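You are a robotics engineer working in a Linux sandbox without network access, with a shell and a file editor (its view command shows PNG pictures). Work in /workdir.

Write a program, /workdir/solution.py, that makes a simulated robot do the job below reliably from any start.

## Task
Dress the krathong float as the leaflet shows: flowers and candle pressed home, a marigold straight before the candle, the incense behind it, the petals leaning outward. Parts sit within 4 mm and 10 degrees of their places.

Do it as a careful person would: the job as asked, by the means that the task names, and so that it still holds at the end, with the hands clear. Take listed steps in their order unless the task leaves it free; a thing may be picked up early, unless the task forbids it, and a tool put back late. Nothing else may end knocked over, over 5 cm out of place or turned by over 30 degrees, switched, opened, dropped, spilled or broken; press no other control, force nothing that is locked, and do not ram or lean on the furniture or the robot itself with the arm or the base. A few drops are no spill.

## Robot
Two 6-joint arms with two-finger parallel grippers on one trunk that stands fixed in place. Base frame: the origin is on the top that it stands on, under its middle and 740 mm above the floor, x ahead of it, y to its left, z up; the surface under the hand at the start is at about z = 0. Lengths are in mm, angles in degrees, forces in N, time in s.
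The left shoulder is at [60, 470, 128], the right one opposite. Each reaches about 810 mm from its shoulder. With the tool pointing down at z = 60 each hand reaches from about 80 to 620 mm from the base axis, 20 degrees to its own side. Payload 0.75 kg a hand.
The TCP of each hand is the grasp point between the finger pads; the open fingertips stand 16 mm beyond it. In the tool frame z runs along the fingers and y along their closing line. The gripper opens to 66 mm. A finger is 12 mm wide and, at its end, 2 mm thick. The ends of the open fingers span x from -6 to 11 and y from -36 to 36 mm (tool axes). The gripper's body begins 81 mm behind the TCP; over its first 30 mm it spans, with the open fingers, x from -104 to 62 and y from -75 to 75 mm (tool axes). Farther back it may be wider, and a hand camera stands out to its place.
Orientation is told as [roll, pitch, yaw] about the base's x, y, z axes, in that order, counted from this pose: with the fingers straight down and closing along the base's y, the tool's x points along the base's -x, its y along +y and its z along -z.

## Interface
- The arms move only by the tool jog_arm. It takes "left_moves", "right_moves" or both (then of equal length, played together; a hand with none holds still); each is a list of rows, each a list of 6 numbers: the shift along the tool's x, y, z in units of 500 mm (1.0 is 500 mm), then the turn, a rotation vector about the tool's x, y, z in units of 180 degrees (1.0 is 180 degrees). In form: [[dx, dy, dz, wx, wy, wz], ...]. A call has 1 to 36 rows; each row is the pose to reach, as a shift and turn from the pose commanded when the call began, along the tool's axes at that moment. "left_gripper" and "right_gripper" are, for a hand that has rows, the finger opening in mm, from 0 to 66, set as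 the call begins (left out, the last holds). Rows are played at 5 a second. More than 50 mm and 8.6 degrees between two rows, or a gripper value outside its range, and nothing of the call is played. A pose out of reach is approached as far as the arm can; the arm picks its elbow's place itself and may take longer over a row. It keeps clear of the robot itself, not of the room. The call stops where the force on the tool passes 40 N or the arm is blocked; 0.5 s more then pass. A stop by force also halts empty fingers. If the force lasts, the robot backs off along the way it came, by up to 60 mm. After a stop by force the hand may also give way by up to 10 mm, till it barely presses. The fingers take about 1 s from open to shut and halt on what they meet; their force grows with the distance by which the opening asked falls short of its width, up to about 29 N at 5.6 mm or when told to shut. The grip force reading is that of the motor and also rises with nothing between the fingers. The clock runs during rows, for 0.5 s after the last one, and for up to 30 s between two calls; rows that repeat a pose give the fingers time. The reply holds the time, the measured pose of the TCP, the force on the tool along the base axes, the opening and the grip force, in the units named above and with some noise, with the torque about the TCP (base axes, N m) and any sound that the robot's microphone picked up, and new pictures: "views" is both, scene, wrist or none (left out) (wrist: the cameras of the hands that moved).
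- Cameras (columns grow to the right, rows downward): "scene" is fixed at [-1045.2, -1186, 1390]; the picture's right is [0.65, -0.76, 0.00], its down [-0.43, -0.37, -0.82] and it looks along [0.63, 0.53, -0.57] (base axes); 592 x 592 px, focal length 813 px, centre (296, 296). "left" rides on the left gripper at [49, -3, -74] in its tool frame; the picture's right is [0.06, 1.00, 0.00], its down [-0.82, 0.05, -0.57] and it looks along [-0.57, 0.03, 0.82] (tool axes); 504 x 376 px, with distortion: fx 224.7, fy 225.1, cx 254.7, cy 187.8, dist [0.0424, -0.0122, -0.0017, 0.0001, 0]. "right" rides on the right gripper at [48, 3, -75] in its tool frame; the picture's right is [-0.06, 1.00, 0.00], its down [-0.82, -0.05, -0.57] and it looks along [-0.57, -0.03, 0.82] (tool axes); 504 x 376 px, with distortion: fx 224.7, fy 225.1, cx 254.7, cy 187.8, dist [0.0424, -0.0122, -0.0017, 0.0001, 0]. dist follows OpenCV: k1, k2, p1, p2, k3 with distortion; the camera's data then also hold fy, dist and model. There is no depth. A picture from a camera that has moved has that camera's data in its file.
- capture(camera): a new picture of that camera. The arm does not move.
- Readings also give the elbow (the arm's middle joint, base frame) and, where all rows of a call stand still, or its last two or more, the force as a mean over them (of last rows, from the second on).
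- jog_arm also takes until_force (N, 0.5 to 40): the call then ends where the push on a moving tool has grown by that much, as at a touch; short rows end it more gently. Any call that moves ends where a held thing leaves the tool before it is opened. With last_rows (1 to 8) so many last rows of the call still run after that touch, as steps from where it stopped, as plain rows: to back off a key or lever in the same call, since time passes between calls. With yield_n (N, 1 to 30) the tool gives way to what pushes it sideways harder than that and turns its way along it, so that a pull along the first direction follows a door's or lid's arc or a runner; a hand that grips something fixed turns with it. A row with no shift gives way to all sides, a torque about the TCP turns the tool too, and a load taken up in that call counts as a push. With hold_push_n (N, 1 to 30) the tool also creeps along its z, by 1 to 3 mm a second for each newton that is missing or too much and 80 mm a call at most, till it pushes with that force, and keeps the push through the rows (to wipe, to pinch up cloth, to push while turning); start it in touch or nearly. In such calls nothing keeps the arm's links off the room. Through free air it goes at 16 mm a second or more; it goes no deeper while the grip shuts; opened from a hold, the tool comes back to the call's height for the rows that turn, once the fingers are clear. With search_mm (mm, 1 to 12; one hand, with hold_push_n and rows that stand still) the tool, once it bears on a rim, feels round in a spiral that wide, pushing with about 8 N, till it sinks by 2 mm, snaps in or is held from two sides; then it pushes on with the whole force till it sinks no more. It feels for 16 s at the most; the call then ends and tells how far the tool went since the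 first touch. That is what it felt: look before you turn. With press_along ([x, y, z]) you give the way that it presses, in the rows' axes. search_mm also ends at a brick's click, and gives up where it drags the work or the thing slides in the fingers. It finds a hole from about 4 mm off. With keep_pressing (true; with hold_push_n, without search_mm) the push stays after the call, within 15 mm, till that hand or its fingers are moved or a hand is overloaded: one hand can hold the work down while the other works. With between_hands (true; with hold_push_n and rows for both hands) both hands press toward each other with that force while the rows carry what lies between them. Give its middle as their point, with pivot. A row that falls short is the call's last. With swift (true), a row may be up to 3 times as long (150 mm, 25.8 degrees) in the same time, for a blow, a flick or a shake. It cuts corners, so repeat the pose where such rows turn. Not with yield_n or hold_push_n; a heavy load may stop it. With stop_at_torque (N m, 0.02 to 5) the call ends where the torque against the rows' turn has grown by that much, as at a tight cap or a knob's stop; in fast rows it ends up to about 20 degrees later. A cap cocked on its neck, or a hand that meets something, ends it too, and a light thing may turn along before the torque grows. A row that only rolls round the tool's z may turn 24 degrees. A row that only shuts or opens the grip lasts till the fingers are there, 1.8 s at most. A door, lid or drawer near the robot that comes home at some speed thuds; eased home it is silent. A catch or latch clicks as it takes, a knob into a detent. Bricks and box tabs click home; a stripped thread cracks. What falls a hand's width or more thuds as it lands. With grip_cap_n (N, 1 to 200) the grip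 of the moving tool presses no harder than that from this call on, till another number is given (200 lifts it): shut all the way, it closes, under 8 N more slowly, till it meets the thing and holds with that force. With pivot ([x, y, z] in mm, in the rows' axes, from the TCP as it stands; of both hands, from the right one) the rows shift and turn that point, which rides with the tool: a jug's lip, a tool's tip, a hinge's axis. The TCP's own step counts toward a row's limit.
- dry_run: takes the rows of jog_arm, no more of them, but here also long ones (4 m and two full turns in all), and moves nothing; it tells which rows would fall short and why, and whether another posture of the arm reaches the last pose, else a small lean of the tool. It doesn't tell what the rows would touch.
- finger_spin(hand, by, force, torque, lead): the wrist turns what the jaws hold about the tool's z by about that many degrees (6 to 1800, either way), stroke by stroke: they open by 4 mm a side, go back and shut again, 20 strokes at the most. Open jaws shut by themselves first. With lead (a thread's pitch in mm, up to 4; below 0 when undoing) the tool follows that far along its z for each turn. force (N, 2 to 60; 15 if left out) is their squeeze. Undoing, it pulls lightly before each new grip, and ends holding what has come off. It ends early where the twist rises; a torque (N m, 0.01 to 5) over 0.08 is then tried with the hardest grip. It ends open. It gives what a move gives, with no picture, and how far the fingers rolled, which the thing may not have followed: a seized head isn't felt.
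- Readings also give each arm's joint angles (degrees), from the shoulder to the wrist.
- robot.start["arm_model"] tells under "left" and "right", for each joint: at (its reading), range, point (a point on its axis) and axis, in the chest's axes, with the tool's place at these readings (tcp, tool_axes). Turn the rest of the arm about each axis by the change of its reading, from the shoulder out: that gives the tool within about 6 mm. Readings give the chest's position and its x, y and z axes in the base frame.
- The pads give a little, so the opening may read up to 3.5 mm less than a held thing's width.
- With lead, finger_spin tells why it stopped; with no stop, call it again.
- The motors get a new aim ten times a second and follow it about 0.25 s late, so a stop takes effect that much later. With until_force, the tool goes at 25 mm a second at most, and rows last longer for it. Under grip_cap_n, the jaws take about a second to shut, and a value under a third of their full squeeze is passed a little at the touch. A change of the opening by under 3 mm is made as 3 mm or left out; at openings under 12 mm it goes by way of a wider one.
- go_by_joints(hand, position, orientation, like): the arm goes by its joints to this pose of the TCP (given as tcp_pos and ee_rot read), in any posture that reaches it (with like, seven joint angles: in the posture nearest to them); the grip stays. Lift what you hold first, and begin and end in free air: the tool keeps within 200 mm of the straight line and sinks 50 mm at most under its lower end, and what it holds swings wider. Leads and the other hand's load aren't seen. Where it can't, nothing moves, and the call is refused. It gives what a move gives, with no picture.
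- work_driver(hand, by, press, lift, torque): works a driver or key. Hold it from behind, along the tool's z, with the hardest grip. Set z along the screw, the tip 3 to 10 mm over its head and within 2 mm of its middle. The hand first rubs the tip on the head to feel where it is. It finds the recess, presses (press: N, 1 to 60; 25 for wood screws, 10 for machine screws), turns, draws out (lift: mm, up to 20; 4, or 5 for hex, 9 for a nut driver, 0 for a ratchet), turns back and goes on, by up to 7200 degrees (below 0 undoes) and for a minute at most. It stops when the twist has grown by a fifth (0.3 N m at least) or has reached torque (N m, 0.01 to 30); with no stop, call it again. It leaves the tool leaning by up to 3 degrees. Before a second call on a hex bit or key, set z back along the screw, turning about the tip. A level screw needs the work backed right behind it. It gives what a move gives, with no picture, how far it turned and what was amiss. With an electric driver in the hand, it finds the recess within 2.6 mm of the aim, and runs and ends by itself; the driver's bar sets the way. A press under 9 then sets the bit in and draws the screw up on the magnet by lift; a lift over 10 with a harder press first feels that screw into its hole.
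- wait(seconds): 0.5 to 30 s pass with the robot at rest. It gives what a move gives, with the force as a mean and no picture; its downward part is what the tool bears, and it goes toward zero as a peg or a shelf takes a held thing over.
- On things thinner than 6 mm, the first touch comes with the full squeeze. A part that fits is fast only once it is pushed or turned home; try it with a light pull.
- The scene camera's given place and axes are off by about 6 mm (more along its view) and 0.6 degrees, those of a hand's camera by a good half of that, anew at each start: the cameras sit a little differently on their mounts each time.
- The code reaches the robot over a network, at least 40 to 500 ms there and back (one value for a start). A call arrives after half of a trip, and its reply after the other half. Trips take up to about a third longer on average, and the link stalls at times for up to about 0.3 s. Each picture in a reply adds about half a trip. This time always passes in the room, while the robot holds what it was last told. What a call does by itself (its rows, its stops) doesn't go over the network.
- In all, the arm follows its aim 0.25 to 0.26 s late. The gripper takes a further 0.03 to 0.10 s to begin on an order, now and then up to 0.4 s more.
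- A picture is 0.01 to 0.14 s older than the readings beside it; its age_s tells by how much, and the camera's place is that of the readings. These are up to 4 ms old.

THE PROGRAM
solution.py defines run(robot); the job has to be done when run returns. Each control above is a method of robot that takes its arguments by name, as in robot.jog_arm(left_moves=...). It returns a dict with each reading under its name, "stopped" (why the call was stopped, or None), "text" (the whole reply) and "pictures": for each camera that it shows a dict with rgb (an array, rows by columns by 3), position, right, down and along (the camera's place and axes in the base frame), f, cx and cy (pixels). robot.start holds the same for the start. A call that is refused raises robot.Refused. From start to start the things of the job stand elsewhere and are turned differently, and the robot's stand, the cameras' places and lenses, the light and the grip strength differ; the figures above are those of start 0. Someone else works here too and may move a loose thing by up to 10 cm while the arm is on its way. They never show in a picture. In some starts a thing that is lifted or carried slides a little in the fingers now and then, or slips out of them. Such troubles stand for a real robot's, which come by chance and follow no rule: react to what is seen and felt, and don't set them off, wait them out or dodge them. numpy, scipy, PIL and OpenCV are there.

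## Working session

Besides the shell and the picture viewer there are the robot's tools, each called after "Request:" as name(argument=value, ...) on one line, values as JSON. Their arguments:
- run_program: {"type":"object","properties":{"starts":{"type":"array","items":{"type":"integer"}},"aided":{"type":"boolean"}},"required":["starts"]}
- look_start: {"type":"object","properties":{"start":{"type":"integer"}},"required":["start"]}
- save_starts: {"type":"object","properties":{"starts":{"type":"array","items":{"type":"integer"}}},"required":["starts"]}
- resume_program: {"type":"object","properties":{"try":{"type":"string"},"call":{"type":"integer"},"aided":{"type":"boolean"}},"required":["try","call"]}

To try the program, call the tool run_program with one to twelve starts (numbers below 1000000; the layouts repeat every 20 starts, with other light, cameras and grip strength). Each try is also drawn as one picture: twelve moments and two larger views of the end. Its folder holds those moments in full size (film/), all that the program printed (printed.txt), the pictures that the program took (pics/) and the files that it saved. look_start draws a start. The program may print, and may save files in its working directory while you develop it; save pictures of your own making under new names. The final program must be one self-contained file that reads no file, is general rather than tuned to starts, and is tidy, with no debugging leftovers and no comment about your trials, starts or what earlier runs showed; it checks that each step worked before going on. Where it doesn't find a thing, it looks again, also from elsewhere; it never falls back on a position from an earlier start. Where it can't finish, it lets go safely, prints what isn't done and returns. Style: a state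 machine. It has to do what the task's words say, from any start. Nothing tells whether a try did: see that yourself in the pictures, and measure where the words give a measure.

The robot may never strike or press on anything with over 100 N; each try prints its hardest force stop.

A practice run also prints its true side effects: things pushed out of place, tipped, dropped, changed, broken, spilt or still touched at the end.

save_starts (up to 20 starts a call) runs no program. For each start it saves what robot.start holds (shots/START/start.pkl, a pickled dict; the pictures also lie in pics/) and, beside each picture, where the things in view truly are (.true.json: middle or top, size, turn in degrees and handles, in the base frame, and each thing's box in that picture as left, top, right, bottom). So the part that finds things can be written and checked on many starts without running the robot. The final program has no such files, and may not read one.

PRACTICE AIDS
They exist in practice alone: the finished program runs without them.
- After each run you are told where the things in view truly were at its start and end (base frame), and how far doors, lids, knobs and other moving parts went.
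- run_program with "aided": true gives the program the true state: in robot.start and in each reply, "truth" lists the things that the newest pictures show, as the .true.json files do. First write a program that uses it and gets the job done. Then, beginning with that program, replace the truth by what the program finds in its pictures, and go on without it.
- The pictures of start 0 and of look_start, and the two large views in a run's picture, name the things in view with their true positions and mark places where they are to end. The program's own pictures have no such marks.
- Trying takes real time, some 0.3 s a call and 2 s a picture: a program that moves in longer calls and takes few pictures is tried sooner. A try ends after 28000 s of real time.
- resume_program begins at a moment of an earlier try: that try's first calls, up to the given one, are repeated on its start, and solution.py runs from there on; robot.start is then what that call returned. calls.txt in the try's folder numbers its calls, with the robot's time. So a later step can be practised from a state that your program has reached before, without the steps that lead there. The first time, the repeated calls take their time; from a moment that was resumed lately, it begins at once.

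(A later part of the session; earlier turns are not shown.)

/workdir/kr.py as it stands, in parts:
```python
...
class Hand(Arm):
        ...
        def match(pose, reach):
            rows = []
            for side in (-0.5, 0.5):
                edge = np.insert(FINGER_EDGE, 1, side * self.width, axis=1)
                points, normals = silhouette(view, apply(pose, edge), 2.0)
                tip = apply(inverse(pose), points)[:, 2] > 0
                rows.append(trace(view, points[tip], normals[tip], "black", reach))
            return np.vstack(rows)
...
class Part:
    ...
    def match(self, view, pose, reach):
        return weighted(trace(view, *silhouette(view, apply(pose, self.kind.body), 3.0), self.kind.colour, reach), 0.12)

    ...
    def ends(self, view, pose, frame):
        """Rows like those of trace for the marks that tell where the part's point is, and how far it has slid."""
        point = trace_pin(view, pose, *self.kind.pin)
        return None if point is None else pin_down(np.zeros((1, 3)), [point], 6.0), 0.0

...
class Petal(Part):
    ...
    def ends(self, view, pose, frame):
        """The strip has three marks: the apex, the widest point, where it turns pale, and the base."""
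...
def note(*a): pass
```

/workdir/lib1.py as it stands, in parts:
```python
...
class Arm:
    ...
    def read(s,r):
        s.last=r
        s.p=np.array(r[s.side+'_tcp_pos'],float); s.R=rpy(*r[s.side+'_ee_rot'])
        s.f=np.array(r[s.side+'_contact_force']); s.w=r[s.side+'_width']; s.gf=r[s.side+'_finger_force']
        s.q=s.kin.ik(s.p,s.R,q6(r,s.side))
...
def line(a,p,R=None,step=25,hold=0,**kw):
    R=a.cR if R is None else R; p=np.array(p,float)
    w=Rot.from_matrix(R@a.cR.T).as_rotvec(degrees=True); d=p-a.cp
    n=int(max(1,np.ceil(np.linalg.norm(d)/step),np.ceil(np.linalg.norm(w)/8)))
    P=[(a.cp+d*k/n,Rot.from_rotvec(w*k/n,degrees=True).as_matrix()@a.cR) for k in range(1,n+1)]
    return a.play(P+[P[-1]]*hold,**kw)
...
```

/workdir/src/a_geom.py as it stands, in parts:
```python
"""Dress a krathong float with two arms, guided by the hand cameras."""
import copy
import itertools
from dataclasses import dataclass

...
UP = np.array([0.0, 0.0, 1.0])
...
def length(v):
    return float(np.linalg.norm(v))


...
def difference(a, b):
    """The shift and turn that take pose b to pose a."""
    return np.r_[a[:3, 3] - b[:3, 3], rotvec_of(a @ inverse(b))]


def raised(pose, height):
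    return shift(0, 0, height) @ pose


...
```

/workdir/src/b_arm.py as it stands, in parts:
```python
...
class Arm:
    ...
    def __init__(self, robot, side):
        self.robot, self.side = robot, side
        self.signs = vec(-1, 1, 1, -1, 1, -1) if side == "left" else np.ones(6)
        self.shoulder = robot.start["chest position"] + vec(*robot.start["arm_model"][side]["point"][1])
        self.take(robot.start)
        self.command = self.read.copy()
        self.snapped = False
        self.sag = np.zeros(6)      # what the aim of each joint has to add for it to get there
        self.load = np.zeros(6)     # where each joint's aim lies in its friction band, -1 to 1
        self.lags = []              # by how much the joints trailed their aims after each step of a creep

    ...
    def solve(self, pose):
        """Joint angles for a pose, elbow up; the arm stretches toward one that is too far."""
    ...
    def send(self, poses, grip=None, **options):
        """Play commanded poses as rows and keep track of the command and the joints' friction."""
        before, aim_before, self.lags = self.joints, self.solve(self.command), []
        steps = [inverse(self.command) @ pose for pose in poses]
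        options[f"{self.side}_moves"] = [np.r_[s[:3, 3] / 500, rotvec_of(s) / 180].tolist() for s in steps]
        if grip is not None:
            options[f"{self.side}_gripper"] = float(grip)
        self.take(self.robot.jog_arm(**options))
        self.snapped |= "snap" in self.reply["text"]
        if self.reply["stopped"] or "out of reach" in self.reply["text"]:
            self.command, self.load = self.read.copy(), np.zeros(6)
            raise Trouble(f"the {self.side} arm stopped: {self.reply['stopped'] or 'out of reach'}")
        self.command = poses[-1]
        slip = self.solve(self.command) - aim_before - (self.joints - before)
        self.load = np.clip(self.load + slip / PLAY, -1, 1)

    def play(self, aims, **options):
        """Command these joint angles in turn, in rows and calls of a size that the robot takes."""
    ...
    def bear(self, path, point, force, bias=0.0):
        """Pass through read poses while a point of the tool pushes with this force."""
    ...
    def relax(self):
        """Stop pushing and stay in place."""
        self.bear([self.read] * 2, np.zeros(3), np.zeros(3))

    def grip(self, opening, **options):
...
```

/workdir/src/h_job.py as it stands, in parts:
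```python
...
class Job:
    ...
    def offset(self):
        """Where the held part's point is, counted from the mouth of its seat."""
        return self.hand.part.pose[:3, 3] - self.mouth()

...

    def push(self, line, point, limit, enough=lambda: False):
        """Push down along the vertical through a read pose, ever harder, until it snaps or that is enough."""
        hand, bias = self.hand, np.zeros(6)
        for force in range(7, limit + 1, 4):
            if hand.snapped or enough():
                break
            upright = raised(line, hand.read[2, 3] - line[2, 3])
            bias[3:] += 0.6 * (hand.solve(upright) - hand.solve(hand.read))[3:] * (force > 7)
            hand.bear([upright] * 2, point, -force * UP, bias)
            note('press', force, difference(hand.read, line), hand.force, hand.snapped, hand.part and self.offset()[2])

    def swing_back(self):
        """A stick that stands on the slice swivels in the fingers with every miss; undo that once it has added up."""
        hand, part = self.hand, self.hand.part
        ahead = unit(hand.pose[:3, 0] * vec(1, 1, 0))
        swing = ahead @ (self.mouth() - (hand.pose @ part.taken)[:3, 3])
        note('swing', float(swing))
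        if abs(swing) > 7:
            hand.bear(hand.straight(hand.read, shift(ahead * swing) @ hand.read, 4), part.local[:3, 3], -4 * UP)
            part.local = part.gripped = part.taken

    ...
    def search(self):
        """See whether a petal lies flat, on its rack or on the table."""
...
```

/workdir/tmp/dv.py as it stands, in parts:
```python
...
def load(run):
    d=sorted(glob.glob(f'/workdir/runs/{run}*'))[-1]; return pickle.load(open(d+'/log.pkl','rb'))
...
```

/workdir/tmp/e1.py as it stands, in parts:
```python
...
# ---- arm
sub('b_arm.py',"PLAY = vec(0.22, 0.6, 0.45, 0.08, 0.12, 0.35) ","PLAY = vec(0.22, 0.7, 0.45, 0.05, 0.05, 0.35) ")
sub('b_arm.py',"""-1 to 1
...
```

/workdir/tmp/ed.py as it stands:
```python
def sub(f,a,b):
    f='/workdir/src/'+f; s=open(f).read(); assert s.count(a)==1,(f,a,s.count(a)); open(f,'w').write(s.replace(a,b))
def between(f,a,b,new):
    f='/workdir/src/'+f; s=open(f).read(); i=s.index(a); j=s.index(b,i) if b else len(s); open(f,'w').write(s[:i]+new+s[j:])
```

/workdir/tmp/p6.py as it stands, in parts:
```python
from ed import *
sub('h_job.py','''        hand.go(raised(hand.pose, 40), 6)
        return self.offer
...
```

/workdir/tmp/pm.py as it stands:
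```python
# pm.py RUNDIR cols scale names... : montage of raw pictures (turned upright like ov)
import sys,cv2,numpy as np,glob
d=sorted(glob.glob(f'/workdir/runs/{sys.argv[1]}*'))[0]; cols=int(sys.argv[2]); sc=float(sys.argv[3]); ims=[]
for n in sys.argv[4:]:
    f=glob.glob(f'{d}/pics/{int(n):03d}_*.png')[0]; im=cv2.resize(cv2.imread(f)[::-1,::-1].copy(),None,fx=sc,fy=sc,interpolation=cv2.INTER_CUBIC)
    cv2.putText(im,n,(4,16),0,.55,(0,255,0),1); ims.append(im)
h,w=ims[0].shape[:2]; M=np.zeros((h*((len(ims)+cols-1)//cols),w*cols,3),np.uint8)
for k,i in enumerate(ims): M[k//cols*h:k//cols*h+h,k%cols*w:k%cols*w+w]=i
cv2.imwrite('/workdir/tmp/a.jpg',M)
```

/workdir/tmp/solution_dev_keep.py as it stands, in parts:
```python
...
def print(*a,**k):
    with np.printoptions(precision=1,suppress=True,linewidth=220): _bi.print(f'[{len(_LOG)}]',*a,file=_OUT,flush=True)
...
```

Request:
run_program(starts=[719,129], aided=true)

```text
start 719: the program ran to its end; ended at 807 s after 433 calls; force stops 5, the hardest at 51 N; side effects: none; picture: runs/069_start719/film.png
truly, at the start (base frame, mm): banana trunk slice middle [360.0, 90.0, 18.0], turned -121.0 degrees; folded leaf petal middle [244.0, 347.0, 50.0], turned -69.0 degrees; folded leaf petal middle [276.0, 263.0, 50.0], turned -69.0 degrees; folded leaf petal middle [298.0, 368.0, 50.0], turned -69.0 degrees; folded leaf petal middle [330.0, 284.0, 50.0], turned -69.0 degrees; folded leaf petal middle [352.0, 389.0, 50.0], turned -69.0 degrees; folded leaf petal middle [384.0, 305.0, 50.0], turned -69.0 degrees; folded leaf petal middle [411.0, 397.0, 28.0], turned -68.0 degrees; folded leaf petal middle [438.0, 326.0, 50.0], turned -69.0 degrees; incense stick middle [350.0, -291.0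, 74.0], turned -71.0 degrees; incense stick middle [397.0, -275.0, 74.0], turned -71.0 degrees; incense stick middle [445.0, -259.0, 74.0], turned -71.0 degrees; marigold flower middle [223.0, -119.0, 28.0], turned -87.0 degrees; globe amaranth flower middle [226.0, -174.0, 27.0], turned -87.0 degrees; marigold flower middle [277.0, -116.0, 28.0], turned -87.0 degrees; globe amaranth flower middle [280.0, -171.0, 27.0], turned -87.0 degrees
truly, at the end (base frame, mm): banana trunk slice middle [222.0, -271.0, 31.0], turned 143.0 degrees; folded leaf petal middle [244.0, 347.0, 50.0], turned -69.0 degrees; folded leaf petal middle [276.0, 263.0, 50.0], turned -69.0 degrees; folded leaf petal middle [298.0, 368.0, 50.0], turned -69.0 degrees; folded leaf petal middle [330.0, 284.0, 50.0], turned -69.0 degrees; folded leaf petal middle [352.0, 389.0, 50.0], turned -69.0 degrees; folded leaf petal middle [384.0, 305.0, 50.0], turned -69.0 degrees; folded leaf petal middle [411.0, 397.0, 28.0], turned -68.0 degrees; folded leaf petal middle [438.0, 326.0, 50.0], turned -69.0 degrees; incense stick middle [385.0, -282.0, 74.0], turned -73.0 degrees; incense stick middle [432.0, -267.0, 74.0], turned -77.0 degrees; incense stick middle [479.0, -250.0, 74.0], turned -72.0 degrees; marigold flower middle [261.0, -302.0, 59.0], turned 15.0 degrees; globe amaranth flower middle [225.0, -147.0, 27.0], turned -94.0 degrees; marigold flower middle [236.0, -488.0, 15.0], turned -81.0 degrees; globe amaranth flower middle [280.0, -151.0, 27.0], turned -94.0 degrees
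opped in row 2 (right hand): the force on the tool passed its limit at 44 N (the readings are from after the stop); the commanded pose is now the measured one.

start 129: the program ran to its end; ended at 410 s after 229 calls; force stops 2, the hardest at 54 N; side effects: krathong base is still touched; picture: runs/069_start129/film.png
truly, at the start (base frame, mm): banana trunk slice middle [207.0, 30.0, 18.0], turned 23.0 degrees; folded leaf petal middle [203.0, 334.0, 50.0], turned -101.0 degrees; folded leaf petal middle [186.0, 245.0, 50.0], turned -101.0 degrees; folded leaf petal middle [260.0, 323.0, 50.0], turned -101.0 degrees; folded leaf petal middle [243.0, 234.0, 50.0], turned -101.0 degrees; folded leaf petal middle [317.0, 312.0, 50.0], turned -101.0 degrees; folded leaf petal middle [300.0, 224.0, 50.0], turned -101.0 degrees; folded leaf petal middle [374.0, 302.0, 50.0], turned -101.0 degrees; folded leaf petal middle [357.0, 213.0, 50.0], turned -101.0 degrees; incense stick middle [201.0, -312.0, 74.0], turned -91.0 degrees; incense stick middle [251.0, -313.0, 74.0], turned -91.0 degrees; incense stick middle [301.0, -313.0, 74.0], turned -91.0 degrees; marigold flower middle [179.0, -183.0, 28.0], turned -74.0 degrees; globe amaranth flower middle [194.0, -236.0, 27.0], turned -74.0 degrees; marigold flower middle [232.0, -168.0, 28.0], turned -74.0 degrees; globe amaranth flower middle [247.0, -221.0, 27.0], turned -74.0 degrees
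truly, at the end (base frame, mm): banana trunk slice middle [194.0, -470.0, 79.0], turned 169.0 degrees; folded leaf petal middle [203.0, 334.0, 50.0], turned -101.0 degrees; folded leaf petal middle [186.0, 245.0, 50.0], turned -101.0 degrees; folded leaf petal middle [260.0, 323.0, 50.0], turned -101.0 degrees; folded leaf petal middle [243.0, 234.0, 50.0], turned -101.0 degrees; folded leaf petal middle [317.0, 312.0, 50.0], turned -101.0 degrees; folded leaf petal middle [300.0, 224.0, 50.0], turned -101.0 degrees; folded leaf petal middle [374.0, 302.0, 50.0], turned -101.0 degrees; folded leaf petal middle [357.0, 213.0, 50.0], turned -101.0 degrees; incense stick middle [196.0, -352.0, 74.0], turned -121.0 degrees; incense stick middle [239.0, -375.0, 74.0], turned -112.0 degrees; incense stick middle [282.0, -401.0, 74.0], turned -99.0 degrees; globe amaranth flower middle [193.0, -235.0, 27.0], turned -74.0 degrees; marigold flower middle [231.0, -167.0, 28.0], turned -74.0 degrees; globe amaranth flower middle [246.0, -220.0, 27.0], turned -74.0 degrees; marigold flower middle [204.0, -524.0, 96.0], turned 7.0 degrees
opped in row 5 (right hand): the force on the tool passed its limit at 44 N (the readings are from after the stop); the commanded pose is now the measured one.
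```

```bash
cd /workdir && python - <<'E'
import pickle,glob,collections,re,numpy as np
for d in sorted(glob.glob('/workdir/runs/0[56]*/log.pkl')):
    if '069' in d: continue
    L=pickle.load(open(d,'rb'))
    for i,r in enumerate(L):
        h=[l for l in r.get('text','').split('\n') if 'heard' in l]
        if h and (h[0]!='heard: snap' or 'release' in r['tag']):
            print(d.split('/')[-2],i+1,r['tag'],h)
            if 'pop' in h[0] or 'snap' in h[0]:
              for k in range(i-2,i+3):
                e=L[k]
                if 'right_tcp_pos' in e: print('     ',k+1,e['tag'],e['right_tcp_pos'],e['right_contact_force'],e['right_ft_torque'],e['right_width'],[l for l in e['text'].split('\n') if 'heard' in l])
E
grep -n -A14 "TRUTH snapped" runs/069_start719/notes.txt | cut -c1-330 | head -50
```

```text
051_start139 134 bear<relax<release ['heard: pop']
      132 bear<push<press [306.0, 1.0, 46.1] [-2.4, 1.4, 24.1] [0.05, 0.42, 0.01] 30.8 []
      133 bear<push<press [306.2, 1.1, 45.6] [-1.6, 1.1, 28.5] [0.26, -0.01, -0.16] 30.8 ['heard: snap']
      134 bear<relax<release [305.8, 1.1, 47.1] [2.5, 3.5, 0.4] [-0.01, 0.03, 0.03] 30.8 ['heard: pop']
      135 grip<release [305.9, 1.1, 47.1] [2.2, 3.7, -0.7] [0.05, -0.02, -0.06] 41.7 []
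      136 go<inspect [305.7, 1.2, 91.0] [-0.2, -1.3, -3.6] [0.13, 0.01, -0.02] 41.7 []
062_start179 198 bear<relax<release ['heard: pop']
      196 bear<push<press [334.1, -13.8, 44.6] [-2.6, -0.5, 17.5] [0.2, 0.31, -0.03] 20.2 []
      197 bear<push<press [334.1, -13.8, 44.7] [-6.2, -3.8, 22.1] [0.28, 0.26, -0.03] 20.2 ['heard: snap']
      198 bear<relax<release [333.2, -13.8, 45.2] [-1.1, -2.5, -1.2] [0.05, -0.14, 0.01] 20.0 ['heard: pop']
      199 grip<release [332.7, -14.3, 45.8] [-4.8, -6.4, -1.1] [0.01, -0.09, 0.05] 30.0 ['heard: snap']
      200 go<inspect [332.7, -11.6, 88.7] [0.3, 1.2, -3.3] [0.03, -0.1, 0.03] 30.0 []
062_start179 199 grip<release ['heard: snap']
      197 bear<push<press [334.1, -13.8, 44.7] [-6.2, -3.8, 22.1] [0.28, 0.26, -0.03] 20.2 ['heard: snap']
      198 bear<relax<release [333.2, -13.8, 45.2] [-1.1, -2.5, -1.2] [0.05, -0.14, 0.01] 20.0 ['heard: pop']
      199 grip<release [332.7, -14.3, 45.8] [-4.8, -6.4, -1.1] [0.01, -0.09, 0.05] 30.0 ['heard: snap']
      200 go<inspect [332.7, -11.6, 88.7] [0.3, 1.2, -3.3] [0.03, -0.1, 0.03] 30.0 []
81:[75] TRUTH snapped True [('b', [260.0, 22.0, 18.0], 0), ('m', [284.0, 69.0, 38.0], 1)]
82-[76] STOP the right arm stopped: stopped in row 3 (right hand): the force on the tool passed its limit at 51 N (the readings are from after the stop); the commanded pose is now the measured one clock: 140.4
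83-left_tcp_pos: [238.6, 405.7, 258.9]
84-left_ee_rot: [-4.6, -0.6, -10.4]
85-left_contact_force: [1.3, 0.2, -0.2]
86-left_ft_torque: [0.02, -0.01, -0.04]
87-left_width: 66.0
88-left_finger_force: 0.2
89-left_joint angles: [15.1, -32.5, 0.0, 113.9, 4.5, 97.6, 5.3]
90-left_elbow: [-47.3, 498.9, 413.0]
91-right_tcp_pos: [270.0, 72.1, 56.3]
92-right_ee_rot: [3.9, -32.2, 29.2]
93-right_contact_force: [-0.7, -0.3, 1.3]
94-right_ft_torque: [-0.07, 0.07, 0.0]
95-right_width: 31.2
--
154:[108] TRUTH snapped True [('b', [255.0, 18.0, 18.0], 0), ('m', [279.0, 65.0, 39.0], 0)]
155-[110] lift 3 [-1.2 -0.5 -7.4] [  0.5  -4.  -21. ] []
156-[111] TRUTH lift [('b', [254.0, 18.0, 18.0], 0), ('m', [279.0, 65.0, 40.0], 0)]
157-[112] lift 5 [ 0.7  0.9 -7. ] [  0.7  -3.8 -20.6] []
158-[113] TRUTH lift [('b', [254.0, 18.0, 18.0], 0), ('m', [279.0, 65.0, 40.0], 0)]
159-[114] lift 10 [ 0.2  0.4 -9.4] [  0.2  -5.1 -19.7] []
160-[115] TRUTH lift [('b', [254.0, 17.0, 19.0], 1), ('m', [279.0, 64.0, 40.0], 1)]
161-[116] lift 25 [ 1.1  1.3 -9.6] [-0.4 -9.1 -6. ] []
162-[117] TRUTH lift [('b', [252.0, 15.0, 28.0], 6), ('m', [278.0, 61.0, 49.0], 6)]
163-[117] == carry
164-[117] place cost 0.41 seat 6 [ 68.8  22.4  96.2  32.   34.5 -52.5]
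165-[119] agree 0.0 0 43 5 5 0.37
166-[119] agree 0.0 0 43 5 5 0.37
167-[119] lead 0.44
168-[119] lead 0.09
--
294:[196] TRUTH snapped False [('b', [220.0, -276.0, 34.0], 11), ('m', [259.0, -304.0, 64.0], 11)]
295-[196] == release
296-[198] == inspect
297-[200] agree 176.5 55 69 4 0 0.02
298-[200] slice [ 203.7 -269.6] -169.0 trim [-9.6  1.1  7. ] n 156 doubt [0.63, 0.61, 0.44, 0.33, 0.32, 0.46]
299-[200] after True 0.83
300-[200] == push_down
301-[200] PUSH 0.0
302-[202] agree 240.5 54 66 11 3 3.26
303-[202] agree 240.5 54 66 11 3 3.27
304-[202] lead 0.1
305-[202] lead 0.24
306-[202] lead 0.01
307-[204] creep [ 2.8  0.2 -0.1] left over [ -3.5  -8.6 -12.6]
308-[205] press 7 [-0.5 -0.6  0.1 -0.3  0.2  0.1] [-0.9 -2.6 10.6] False None
```

```bash
cd /workdir/tmp && grep -n "TRUTH after stop" -A8 ../runs/069_start*/notes.txt | cut -c1-200; python - <<'E'
from ed import *
sub('b_arm.py','''        self.snapped |= "snap" in self.reply["text"]
''','''        self.snapped = (self.snapped or "snap" in self.reply["text"]) and not re.search(r"\\bpop\\b", self.reply["text"])
''')
sub('b_arm.py','''        self.snapped = False
''','''        self.snapped = False        # whether the part in hand has been heard to snap in, and not to pop out again
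''')
sub('a_geom.py','import copy\nimport itertools\n','import contextlib\nimport copy\nimport itertools\nimport re\n')
sub('b_arm.py','''        """Stop pushing and stay in place."""
        self.bear([self.read] * 2, np.zeros(3), np.zeros(3))
''','''        """Stop pushing, so slowly that the arm does not rebound, and stay in place."""
        aim, slack = self.solve(self.command), self.solve(self.read) + self.sag
        self.play([slack + (aim - slack) * share for share in (0.75, 0.5, 0.3, 0.15, 0.05, 0, 0)])
        self.load = np.zeros(6)
''')
between('h_job.py','    def push(self, line','    def swing_back','''    def push(self, line, point, limit, enough=lambda: False):
        """Push down along the vertical through a read pose, ever harder, until it snaps or that is enough.

        If the robot stops for the force, the push simply ends.
        """
        hand, bias = self.hand, np.zeros(6)
        with contextlib.suppress(Trouble):
            for force in range(7, 48, 4):
                if hand.snapped or enough() or force > limit or length(hand.force) > limit - 2:
                    break
                upright = raised(line, hand.read[2, 3] - line[2, 3])
                bias[3:] += 0.6 * (hand.solve(upright) - hand.solve(hand.read))[3:] * (force > 7)
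                hand.bear([upright] * 2, point, -force * UP, bias)
                note('press', force, difference(hand.read, line), hand.force, hand.snapped, hand.part and self.offset()[2])

''')
E
cat ../runs/066_start714/printed.txt; ls ../runs/066_start714/pics | grep png | tail -32 | awk -F_ '{printf $1" "}'; python - <<'E'
L=[l.split() for l in open('/workdir/runs/066_start714/calls.txt') if l[0].isdigit()]
s='';t0=0
for l in L:
    t=float(l[1]); s+=(f' [{l[0]}]' if l[3]=='capture' else f' {t-t0:.1f}'); t0=t
print(s[-700:])
E
```

```text
../runs/069_start129/notes.txt:97:[67] TRUTH after stop [('b', [211.0, 23.0, 18.0], 0)]
../runs/069_start129/notes.txt-98-[67] TROUBLE the right arm stopped: stopped in row 3 (right hand): the force on the tool passed its limit at 54 N (the readings are from after the stop); the commande
../runs/069_start129/notes.txt-99-[67] == recover
../runs/069_start129/notes.txt-100-[68] == release
../runs/069_start129/notes.txt-101-[70] == inspect
../runs/069_start129/notes.txt-102-[72] agree 291.5 84 84 5 0 0.0
../runs/069_start129/notes.txt-103-[72] slice [212.5  22. ] 23.5 trim [-0.2  0.2  0.1] n 298 doubt [0.32, 0.31, 0.14, 0.22, 0.23, 0.21]
../runs/069_start129/notes.txt-104-[72] after True 0.99
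../runs/069_start129/notes.txt-105-[72] == choose
--
../runs/069_start719/notes.txt:105:[77] TRUTH after stop [('b', [254.0, 20.0, 18.0], 0), ('m', [280.0, 67.0, 40.0], 0)]
../runs/069_start719/notes.txt-106-[77] TROUBLE the right arm stopped: stopped in row 3 (right hand): the force on the tool passed its limit at 51 N (the readings are from after the stop); the command
../runs/069_start719/notes.txt-107-[77] == recover
../runs/069_start719/notes.txt-108-[78] == release
../runs/069_start719/notes.txt-109-[80] == inspect
../runs/069_start719/notes.txt-110-[82] agree 235.0 73 73 5 0 0.0
../runs/069_start719/notes.txt-111-[82] slice [240.1  26. ] -117.8 trim [ 1.8 -0.2 -0.4] n 234 doubt [0.29, 0.31, 0.23, 0.22, 0.22, 0.19]
../runs/069_start719/notes.txt-112-[82] after True 1.0
../runs/069_start719/notes.txt-113-[82] == choose
Not done: 1 x petal not set in the slice.
Gave up: no petal can be reached.
512 518 520 523 532 534 542 544 547 556 559 566 568 571 577 580 588 591 598 600 603 611 613 616 621 624 627 630 633 636 639 642  1.1 1.5 1.6 [437] 3.7 [439] 1.2 1.5 2.0 2.1 1.6 5.6 [446] 2.2 [448] 2.5 1.5 [451] 2.7 1.1 0.8 1.1 1.0 1.1 1.4 1.7 [460] 3.9 [462] 1.9 2.1 2.3 1.7 6.1 [468] 1.9 [470] 2.4 1.4 [473] 2.3 1.1 1.0 1.1 1.2 1.1 1.4 1.7 [482] 3.7 [484] 1.8 2.8 2.4 1.7 6.8 2.2 [491] 1.7 [493] 2.3 1.5 [496] 2.4 1.0 0.9 0.8 1.1 1.0 1.3 1.6 [505] 6.2 1.7 [508] 1.8 2.8 1.9 1.6 5.5 [514] 1.7 [516] 2.3 1.7 [519] 2.4 1.0 1.1 1.6 1.1 [525] 2.3 1.5 [528] 2.3 1.1 0.8 1.1 1.0 1.3 1.6 [536] 6.4 [538] 1.7 3.1 2.6 1.6 6.3 3.2 [545] 1.6 [547] 2.0 1.5 [550] 2.4 0.8 1.1 1.0 1.1 1.4 1.7 [558] 6.4 [560] 6.0 [562] 1.3 1.2 1.7 5.9 [567] 1.7 1.5 [570] 1.7 1.4 [573] 1.7 1.5 [576] 1.7 1.4 [579] 1.6 1.5 [582] 1.7 1.5 [585] 1.8 1.4 [588] 3.8
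```

```bash
cd /workdir && python tmp/pm.py 066_start714 3 1 613 616 621; python - <<'E'
import json
for n in (613,616,621):
    j=json.load(open(f'/workdir/runs/066_start714/pics/{n}_left.json')); print(n,j['position'],j['along'],j['right'])
E
grep -n -B3 -A28 "== draw_rack" runs/067_start714/notes.txt | cut -c1-200
```

```text
613 [156.0, 432.1, 280.5] [0.6406, -0.2843, -0.7133] [0.4218, 0.9065, 0.0174]
616 [322.4, 302.3, 155.4] [0.12, 0.5967, -0.7934] [-0.9626, 0.2657, 0.0543]
621 [175.4, 225.6, 278.3] [0.3174, -0.5953, -0.7381] [0.9043, 0.4243, 0.0466]
946-[569] == choose
947-[569] == pick
948-[569] petal pick cost 12.82 [214.2 428.4   8. ] [ 22.1 -33.7 156.9 -29.7  65.5 145.9] 61.58
949:[569] == draw_rack
950-[572] agree 81 81 0 83 84
951-[572] petal rack [284.7 360.2] -16.2 trim [0.2 0.2 0.1] n 83 doubt [1.44, 1.8, 0.85, 0.49, 0.35, 0.3]
952-[572] drag petal rack [29.  -7.8  0. ] cost 0.0
953-[574] agree 18 18 0 20 20
954-[574] petal rack [283.2 360.1] -16.4 trim [ 0.3  0.  -0.1] n 20 doubt [1.22, 1.41, 1.34, 0.63, 0.56, 0.54]
955-[581] agree 74 74 0 77 78
956-[581] petal rack [310.6 350. ] -17.1 trim [ 0.1  0.3 -0. ] n 77 doubt [1.65, 1.87, 0.83, 0.51, 0.39, 0.26]
957-[581] == pick
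958-[581] petal pick cost 1.72 [241.5 418.3   8. ] [ -46.7  -28.4  153.8   32.1   59.9 -140.3] 61.58
959-[583] agree 58 58 0 59 59
960-[583] petal rack [310.5 350.2] -17.0 trim [ 0.7 -0.1 -0.2] n 59 doubt [0.65, 1.58, 1.43, 0.61, 0.41, 0.34]
961-[583] moved [-0.1  0.1  0.  -0.   0.   0. ] shown 0.91
962-[585] creep [ 4.4  0.8 -1.8] left over [-0.8  0.5 -0.2]
963-[586] width 4.8 [ 0.9  0.1  0.2  2.2  1.6 -0.7]
964-[586] == draw_out
965-[587] == carry
966-[587] place cost 0.27 seat 15 [-66.5  43.3  52.5 -14.5 107.5 123.8]
967-[590] agree 123.0 18 18 1 0 0.0
968-[590] slice [225.6 103.9] 98.2 trim [-0.6  0.  -0. ] n 194 doubt [0.9, 0.83, 1.13, 0.57, 0.56, 0.46]
969-[590] in hand [-0.3  0.   1.5  0.3  0.3  0.3] slide 0.02 29 30 [-0.1 -0. ]
970-[590] off [ 1.6  1.4 23.4] turn [ 1.4 -0.  -0.1]
971-[590] == align
972-[592] agree 131.5 19 19 0 0 0.0
973-[592] slice [225.7 104. ] 98.3 trim [-0.6 -0.  -0. ] n 215 doubt [0.53, 0.38, 0.58, 0.23, 0.23, 0.37]
974-[592] in hand [-0.3  0.   1.5  0.3  0.3  0.3] slide 0.02 28 30 [-0.1 -0. ]
975-[592] off [-0.7  1.5 14.3] turn [ 0.5  0.  -0.1]
976-[593] creep [ 0.5  0.1 -0.6] left over [ 0.6  0.5 -0.9]
977-[594] creep [ 0.6  0.2 -0.2] left over [-0.4  0.7 -1.3]
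```

View /workdir/tmp/a.jpg

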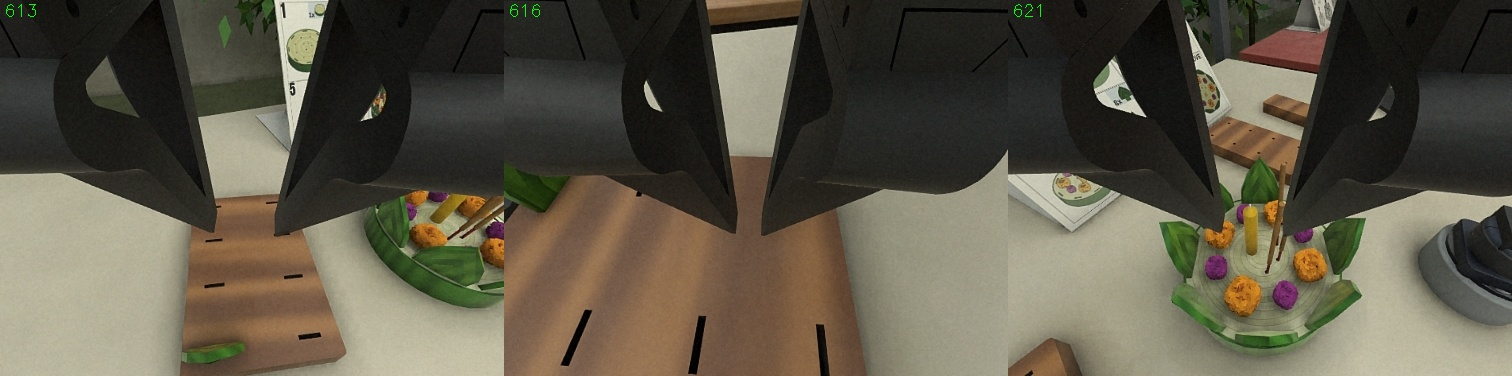

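```bash
cd /workdir && cat > tmp/st.py <<'E'
import pickle,glob,numpy as np,sys,re
for d in sorted(glob.glob('/workdir/runs/0[3456]*/log.pkl')):
    if '069' in d: continue
    try: L=pickle.load(open(d,'rb'))
    except Exception: continue
    seen=set()
    for i,r in enumerate(L):
        if r['call']!='capture' or not r.get('truth'): continue
        s=[t for t in r['truth'] if 'slice' in t['name']]
        ts=[t for t in r['truth'] if 'incense' in t['name'] and t['centre'][1]<-190]
        odd=[t for t in ts if abs(t['centre'][2]-74)>1.5 or t['tilt']>5]
        n=1 if r.get('part',[''])[0]=='incense' else 0
        if len(odd)>n and 'right' in r['pictures']:
            key=tuple(t['centre'][2] for t in odd)
            if key not in seen: seen.add(key); print(d.split('/')[-2],i+1,r['tag'],[(t['centre'],t['tilt']) for t in ts])
E
python tmp/st.py | cut -c1-220 | head -30; grep -h "rise" runs/06[2578]*/notes.txt | awk '{gsub(/[][]/," "); print int($5+0.5)}' | sort -n | uniq -c | tr '\n' ';'
```

```text
      4 -2;     10 -1;     66 0;     27 1;      5 2;      2 3;      1 4;
```

```bash
cd /workdir && python - <<'E'
import glob,re,numpy as np,collections
S=collections.defaultdict(list)
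for f in glob.glob('runs/0[56]*/notes.txt'):
    if '069' in f: continue
    kind=None
    for l in open(f):
        m=re.match(r'\[\d+\] (\w+) pick cost',l)
        if m: kind=m[1]
        m=re.search(r'moved .* shown ([\d.]+)',l)
        if m: S[kind].append(float(m[1]))
for k,v in S.items(): print(k,len(v),np.percentile(v,[0,1,5,25,50]).round(2))
E
grep -h -B1 "rack not tracked" runs/0[56]*/notes.txt | grep -c "not tracked"; grep -l "rack not tracked" runs/0[56]*/notes.txt; grep -h TROUBLE runs/05*/notes.txt runs/06[0-8]*/notes.txt | sed 's/^\[[0-9]*\] //' | cut -c1-110 | sort | uniq -c | sort -rn
```

```text
marigold 228 [0.98 0.98 0.99 0.99 1.  ]
amaranth 228 [1. 1. 1. 1. 1.]
candle 57 [1. 1. 1. 1. 1.]
incense 167 [0.   0.83 0.84 0.92 0.95]
petal 416 [0.88 0.91 0.98 1.   1.  ]
88
runs/051_start120/notes.txt
runs/051_start140/notes.txt
runs/052_start128/notes.txt
runs/062_start144/notes.txt
runs/067_start713/notes.txt
      9 TROUBLE the slice is not where it was False
      2 TROUBLE the left arm stopped: stopped in row 2 (left hand): the held thing left the tool; the commanded pose i
      2 TROUBLE the left arm stopped: stopped in row 1 (left hand): the held thing left the tool; the commanded pose i
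      1 TROUBLE the left arm stopped: stopped in row 7 (left hand): the held thing left the tool; the commanded pose i
      1 TROUBLE the left arm stopped: stopped in row 5 (left hand): the held thing left the tool; the commanded pose i
```

```bash
cd /workdir && grep -H -B6 -A12 "held thing left" runs/05*/notes.txt runs/06[0-8]*/notes.txt | cut -c1-170 | sed 's/^runs\///; s/\/notes.txt//' | grep -v agree | head -50; grep -H -B4 "moved .* shown 0.0" runs/0[56]*/notes.txt | cut -c1-170; for r in 051_start120 051_start140 052_start128 062_start144; do grep -B8 "rack not tracked" runs/$r/notes.txt | cut -c1-120 | head -9; done
```

```text
050_start500-[35] petal rack [343.7 290.9] 0.5 trim [-0.4  0.6 -0.2] n 182 doubt [0.4, 0.8, 0.64, 0.31, 0.18, 0.22]
050_start500-[35] locate [109, 101] 93 20 [0. 0. 0.] [-0.8 -0.1  0.1 -0.2  0.5  0.1]
050_start500-[37] creep [ 2.7  0.5 -1.1] left over [-1.5  0.5  0. ]
050_start500-[38] down [ 1.5 -0.6 -0.   0.9  0.9 -0.4] [-3.7  3.   9. ]
050_start500-[39] edge width 47.4 [ 2.3 -3.6 -0.2  0.6  1.1 -0.5]
050_start500:[40] TROUBLE the left arm stopped: stopped in row 7 (left hand): the held thing left the tool; the commanded pose is now the measured one Fals
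050_start500-[40] == <lambda>
050_start500-[40] V 0 : stopped in row 7 (left hand)
--
050_start540-[59] edge grip 0.0 [-32.5 -12.7 142.5   0.   50.2 -37.1]
050_start540-[61] petal rack [343.7 296.3] 0.2 trim [ 0.2  0.2 -0.2] n 130 doubt [0.42, 0.57, 0.42, 0.18, 0.15, 0.21]
050_start540-[61] locate [75, 69] 88 31 [1.6 0.2 1.1] [ 0.5 -0.8 -0.9 -0.4 -0.6 -0.2]
050_start540-[63] creep [ 2.4 -0.6 -0.6] left over [-0.1  0.5 -1.1]
050_start540-[64] down [-0.1 -0.3  0.5  0.8  1.8  0.6] [-2.2  1.7  6.2]
050_start540:[66] TROUBLE the left arm stopped: stopped in row 1 (left hand): the held thing left the tool; the commanded pose is now the measured one Fals
050_start540-[66] == <lambda>
050_start540-[66] V 2 43/2 43/2 : stopped in row 1 (left hand)
--
050_start580-[33] edge grip 0.0 [-32.3 -12.6 142.4   0.   50.2 -36.2]
050_start580-[35] petal rack [345.1 292.1] 1.5 trim [ 0.2  0.5 -0.3] n 190 doubt [0.38, 0.84, 0.63, 0.3, 0.17, 0.24]
050_start580-[35] locate [109, 100] 91 22 [0. 0. 0.] [-0.8  0.1 -0.3 -0.2  0.3  0.2]
050_start580-[37] creep [ 2.2  0.1 -0.3] left over [ 0.   0.5 -0.3]
050_start580-[38] down [ 0.1 -0.7  0.2  1.   1.4  0.2] [-4.2  3.2  9.7]
050_start580:[39] TROUBLE the left arm stopped: stopped in row 2 (left hand): the held thing left the tool; the commanded pose is now the measured one Fals
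050_start580-[39] == <lambda>
050_start580-[39] V 4 : stopped in row 2 (left hand)
--
050_start600-[35] petal rack [343.6 291.6] 1.2 trim [ 0.1  0.3 -0.2] n 151 doubt [0.44, 0.98, 0.76, 0.34, 0.18, 0.27]
050_start600-[35] locate [111, 110] 95 20 [0. 0. 0.] [-0.7 -0.1  0.3 -0.1  0.4  0.1]
050_start600-[37] creep [ 2.4  0.3 -0.8] left over [-0.7  0.8 -0.9]
050_start600-[38] down [ 0.1 -0.9  0.5  0.7  1.2 -0.4] [-3.   2.   7.6]
050_start600-[39] edge width 45.9 [ 0.7 -4.5  0.4  0.4  1.4 -0.7]
050_start600:[40] TROUBLE the left arm stopped: stopped in row 5 (left hand): the held thing left the tool; the commanded pose is now the measured one Fals
050_start600-[40] == <lambda>
050_start600-[40] V 0 : stopped in row 5 (left hand)
--
050_start640-[111] edge grip 0.0 [-33.6 -11.9 141.7   0.   50.2 -35.5]
050_start640-[113] petal rack [343.7 293.3] 0.8 trim [-0.1  0.4  0. ] n 165 doubt [0.37, 0.48, 0.34, 0.15, 0.13, 0.19]
050_start640-[113] locate [61, 52] 92 63 [-4.5 -4.5 -3.4] [ 0.3  3.9  4.   1.6 -0.3 -0. ]
050_start640-[115] creep [ 2.4  0.  -0.4] left over [-0.1  0.6 -0.3]
050_start640-[116] down [ 0.2 -0.8  0.4  1.1  1.9 -0.2] [-3.   3.   9.3]
050_start640:[117] TROUBLE the left arm stopped: stopped in row 2 (left hand): the held thing left the tool; the commanded pose is now the measured one Fal
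050_start640-[117] == <lambda>
050_start640-[117] V 2 43/5 44/5 44/4 44/5 44/5 43/2 : stopped in row 2 (left hand)
--
050_start680-[35] petal rack [344.5 291.1] 0.9 trim [ 0.2  0.5 -0.2] n 168 doubt [0.42, 0.87, 0.7, 0.33, 0.18, 0.23]
050_start680-[35] locate [103, 95] 88 20 [0. 0. 0.] [-0.8  0.2 -0.3 -0.1  0.3  0.2]
050_start680-[37] creep [ 2.7 -0.  -0.8] left over [-0.5  0.4 -0.3]
050_start680-[38] down [ 0.6 -0.6  0.3  0.8  1.4  0.5] [-4.7  3.5 11.9]
050_start680-[39] edge width 43.7 [ 1.8 -4.2 -0.1  0.4  1.4  0.2]
runs/052_start156/notes.txt-[347] agree 6 6 0 64 67
runs/052_start156/notes.txt-[347] agree 6 6 0 61 65
runs/052_start156/notes.txt-[347] agree 31 31 0 31 31
runs/052_start156/notes.txt-[347] stick rack [ 485.9 -307.2] 80.4 trim [-0.1  0.  -0. ] n 31 doubt [2.16, 2.15, 1.99, 0.68, 0.69, 0.97]
runs/052_start156/notes.txt:[347] moved [ 15.1 147.9   0.    0.    0.   90.7] shown 0.0
[312] == choose
[312] == pick
[312] incense pick cost 0.03 [ 440.  -300.9    4. ] [ 13.4   6.3 113.3  31.1  47.6 -72.9] 91.12
[314] agree 14 14 0 66 69
[314] agree 14 14 0 66 70
[314] agree 35 35 0 35 35
[314] agree 34 34 21 34 34
[314] agree 34 34 0 34 34
[314] rack not tracked
[331] == choose
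[331] == pick
[331] incense pick cost 0.03 [ 441.7 -297.5    4. ] [ 13.8   6.8 112.6  30.9  47.6 -72.5] 91.12
[333] agree 10 10 0 63 71
[333] agree 10 10 0 64 70
[333] agree 35 35 0 35 35
[333] agree 34 34 24 34 34
[333] agree 34 34 18 35 35
[333] rack not tracked
[78] == choose
[78] == pick
[78] marigold pick cost 0.55 [341.4 -33.4   6. ] [ 45.4  28.7  91.7  41.7  50.5 -88.2] 40.95
[80] agree 12 12 0 99 107
[80] agree 13 13 0 95 106
[80] agree 13 13 0 101 111
[80] agree 4 4 32 11 13
[80] agree 1 1 12 1 1
[80] rack not tracked
[124] == choose
[124] == pick
[124] marigold pick cost 1.25 [228.6 -38.3   6. ] [  54.5   33.7   82.9   34.1   77.6 -119. ] 40.95
[126] agree 13 13 0 94 97
[126] agree 14 14 0 97 99
[126] agree 14 14 0 58 69
[126] agree 8 8 14 50 52
[126] agree 14 14 0 97 99
[126] rack not tracked
```

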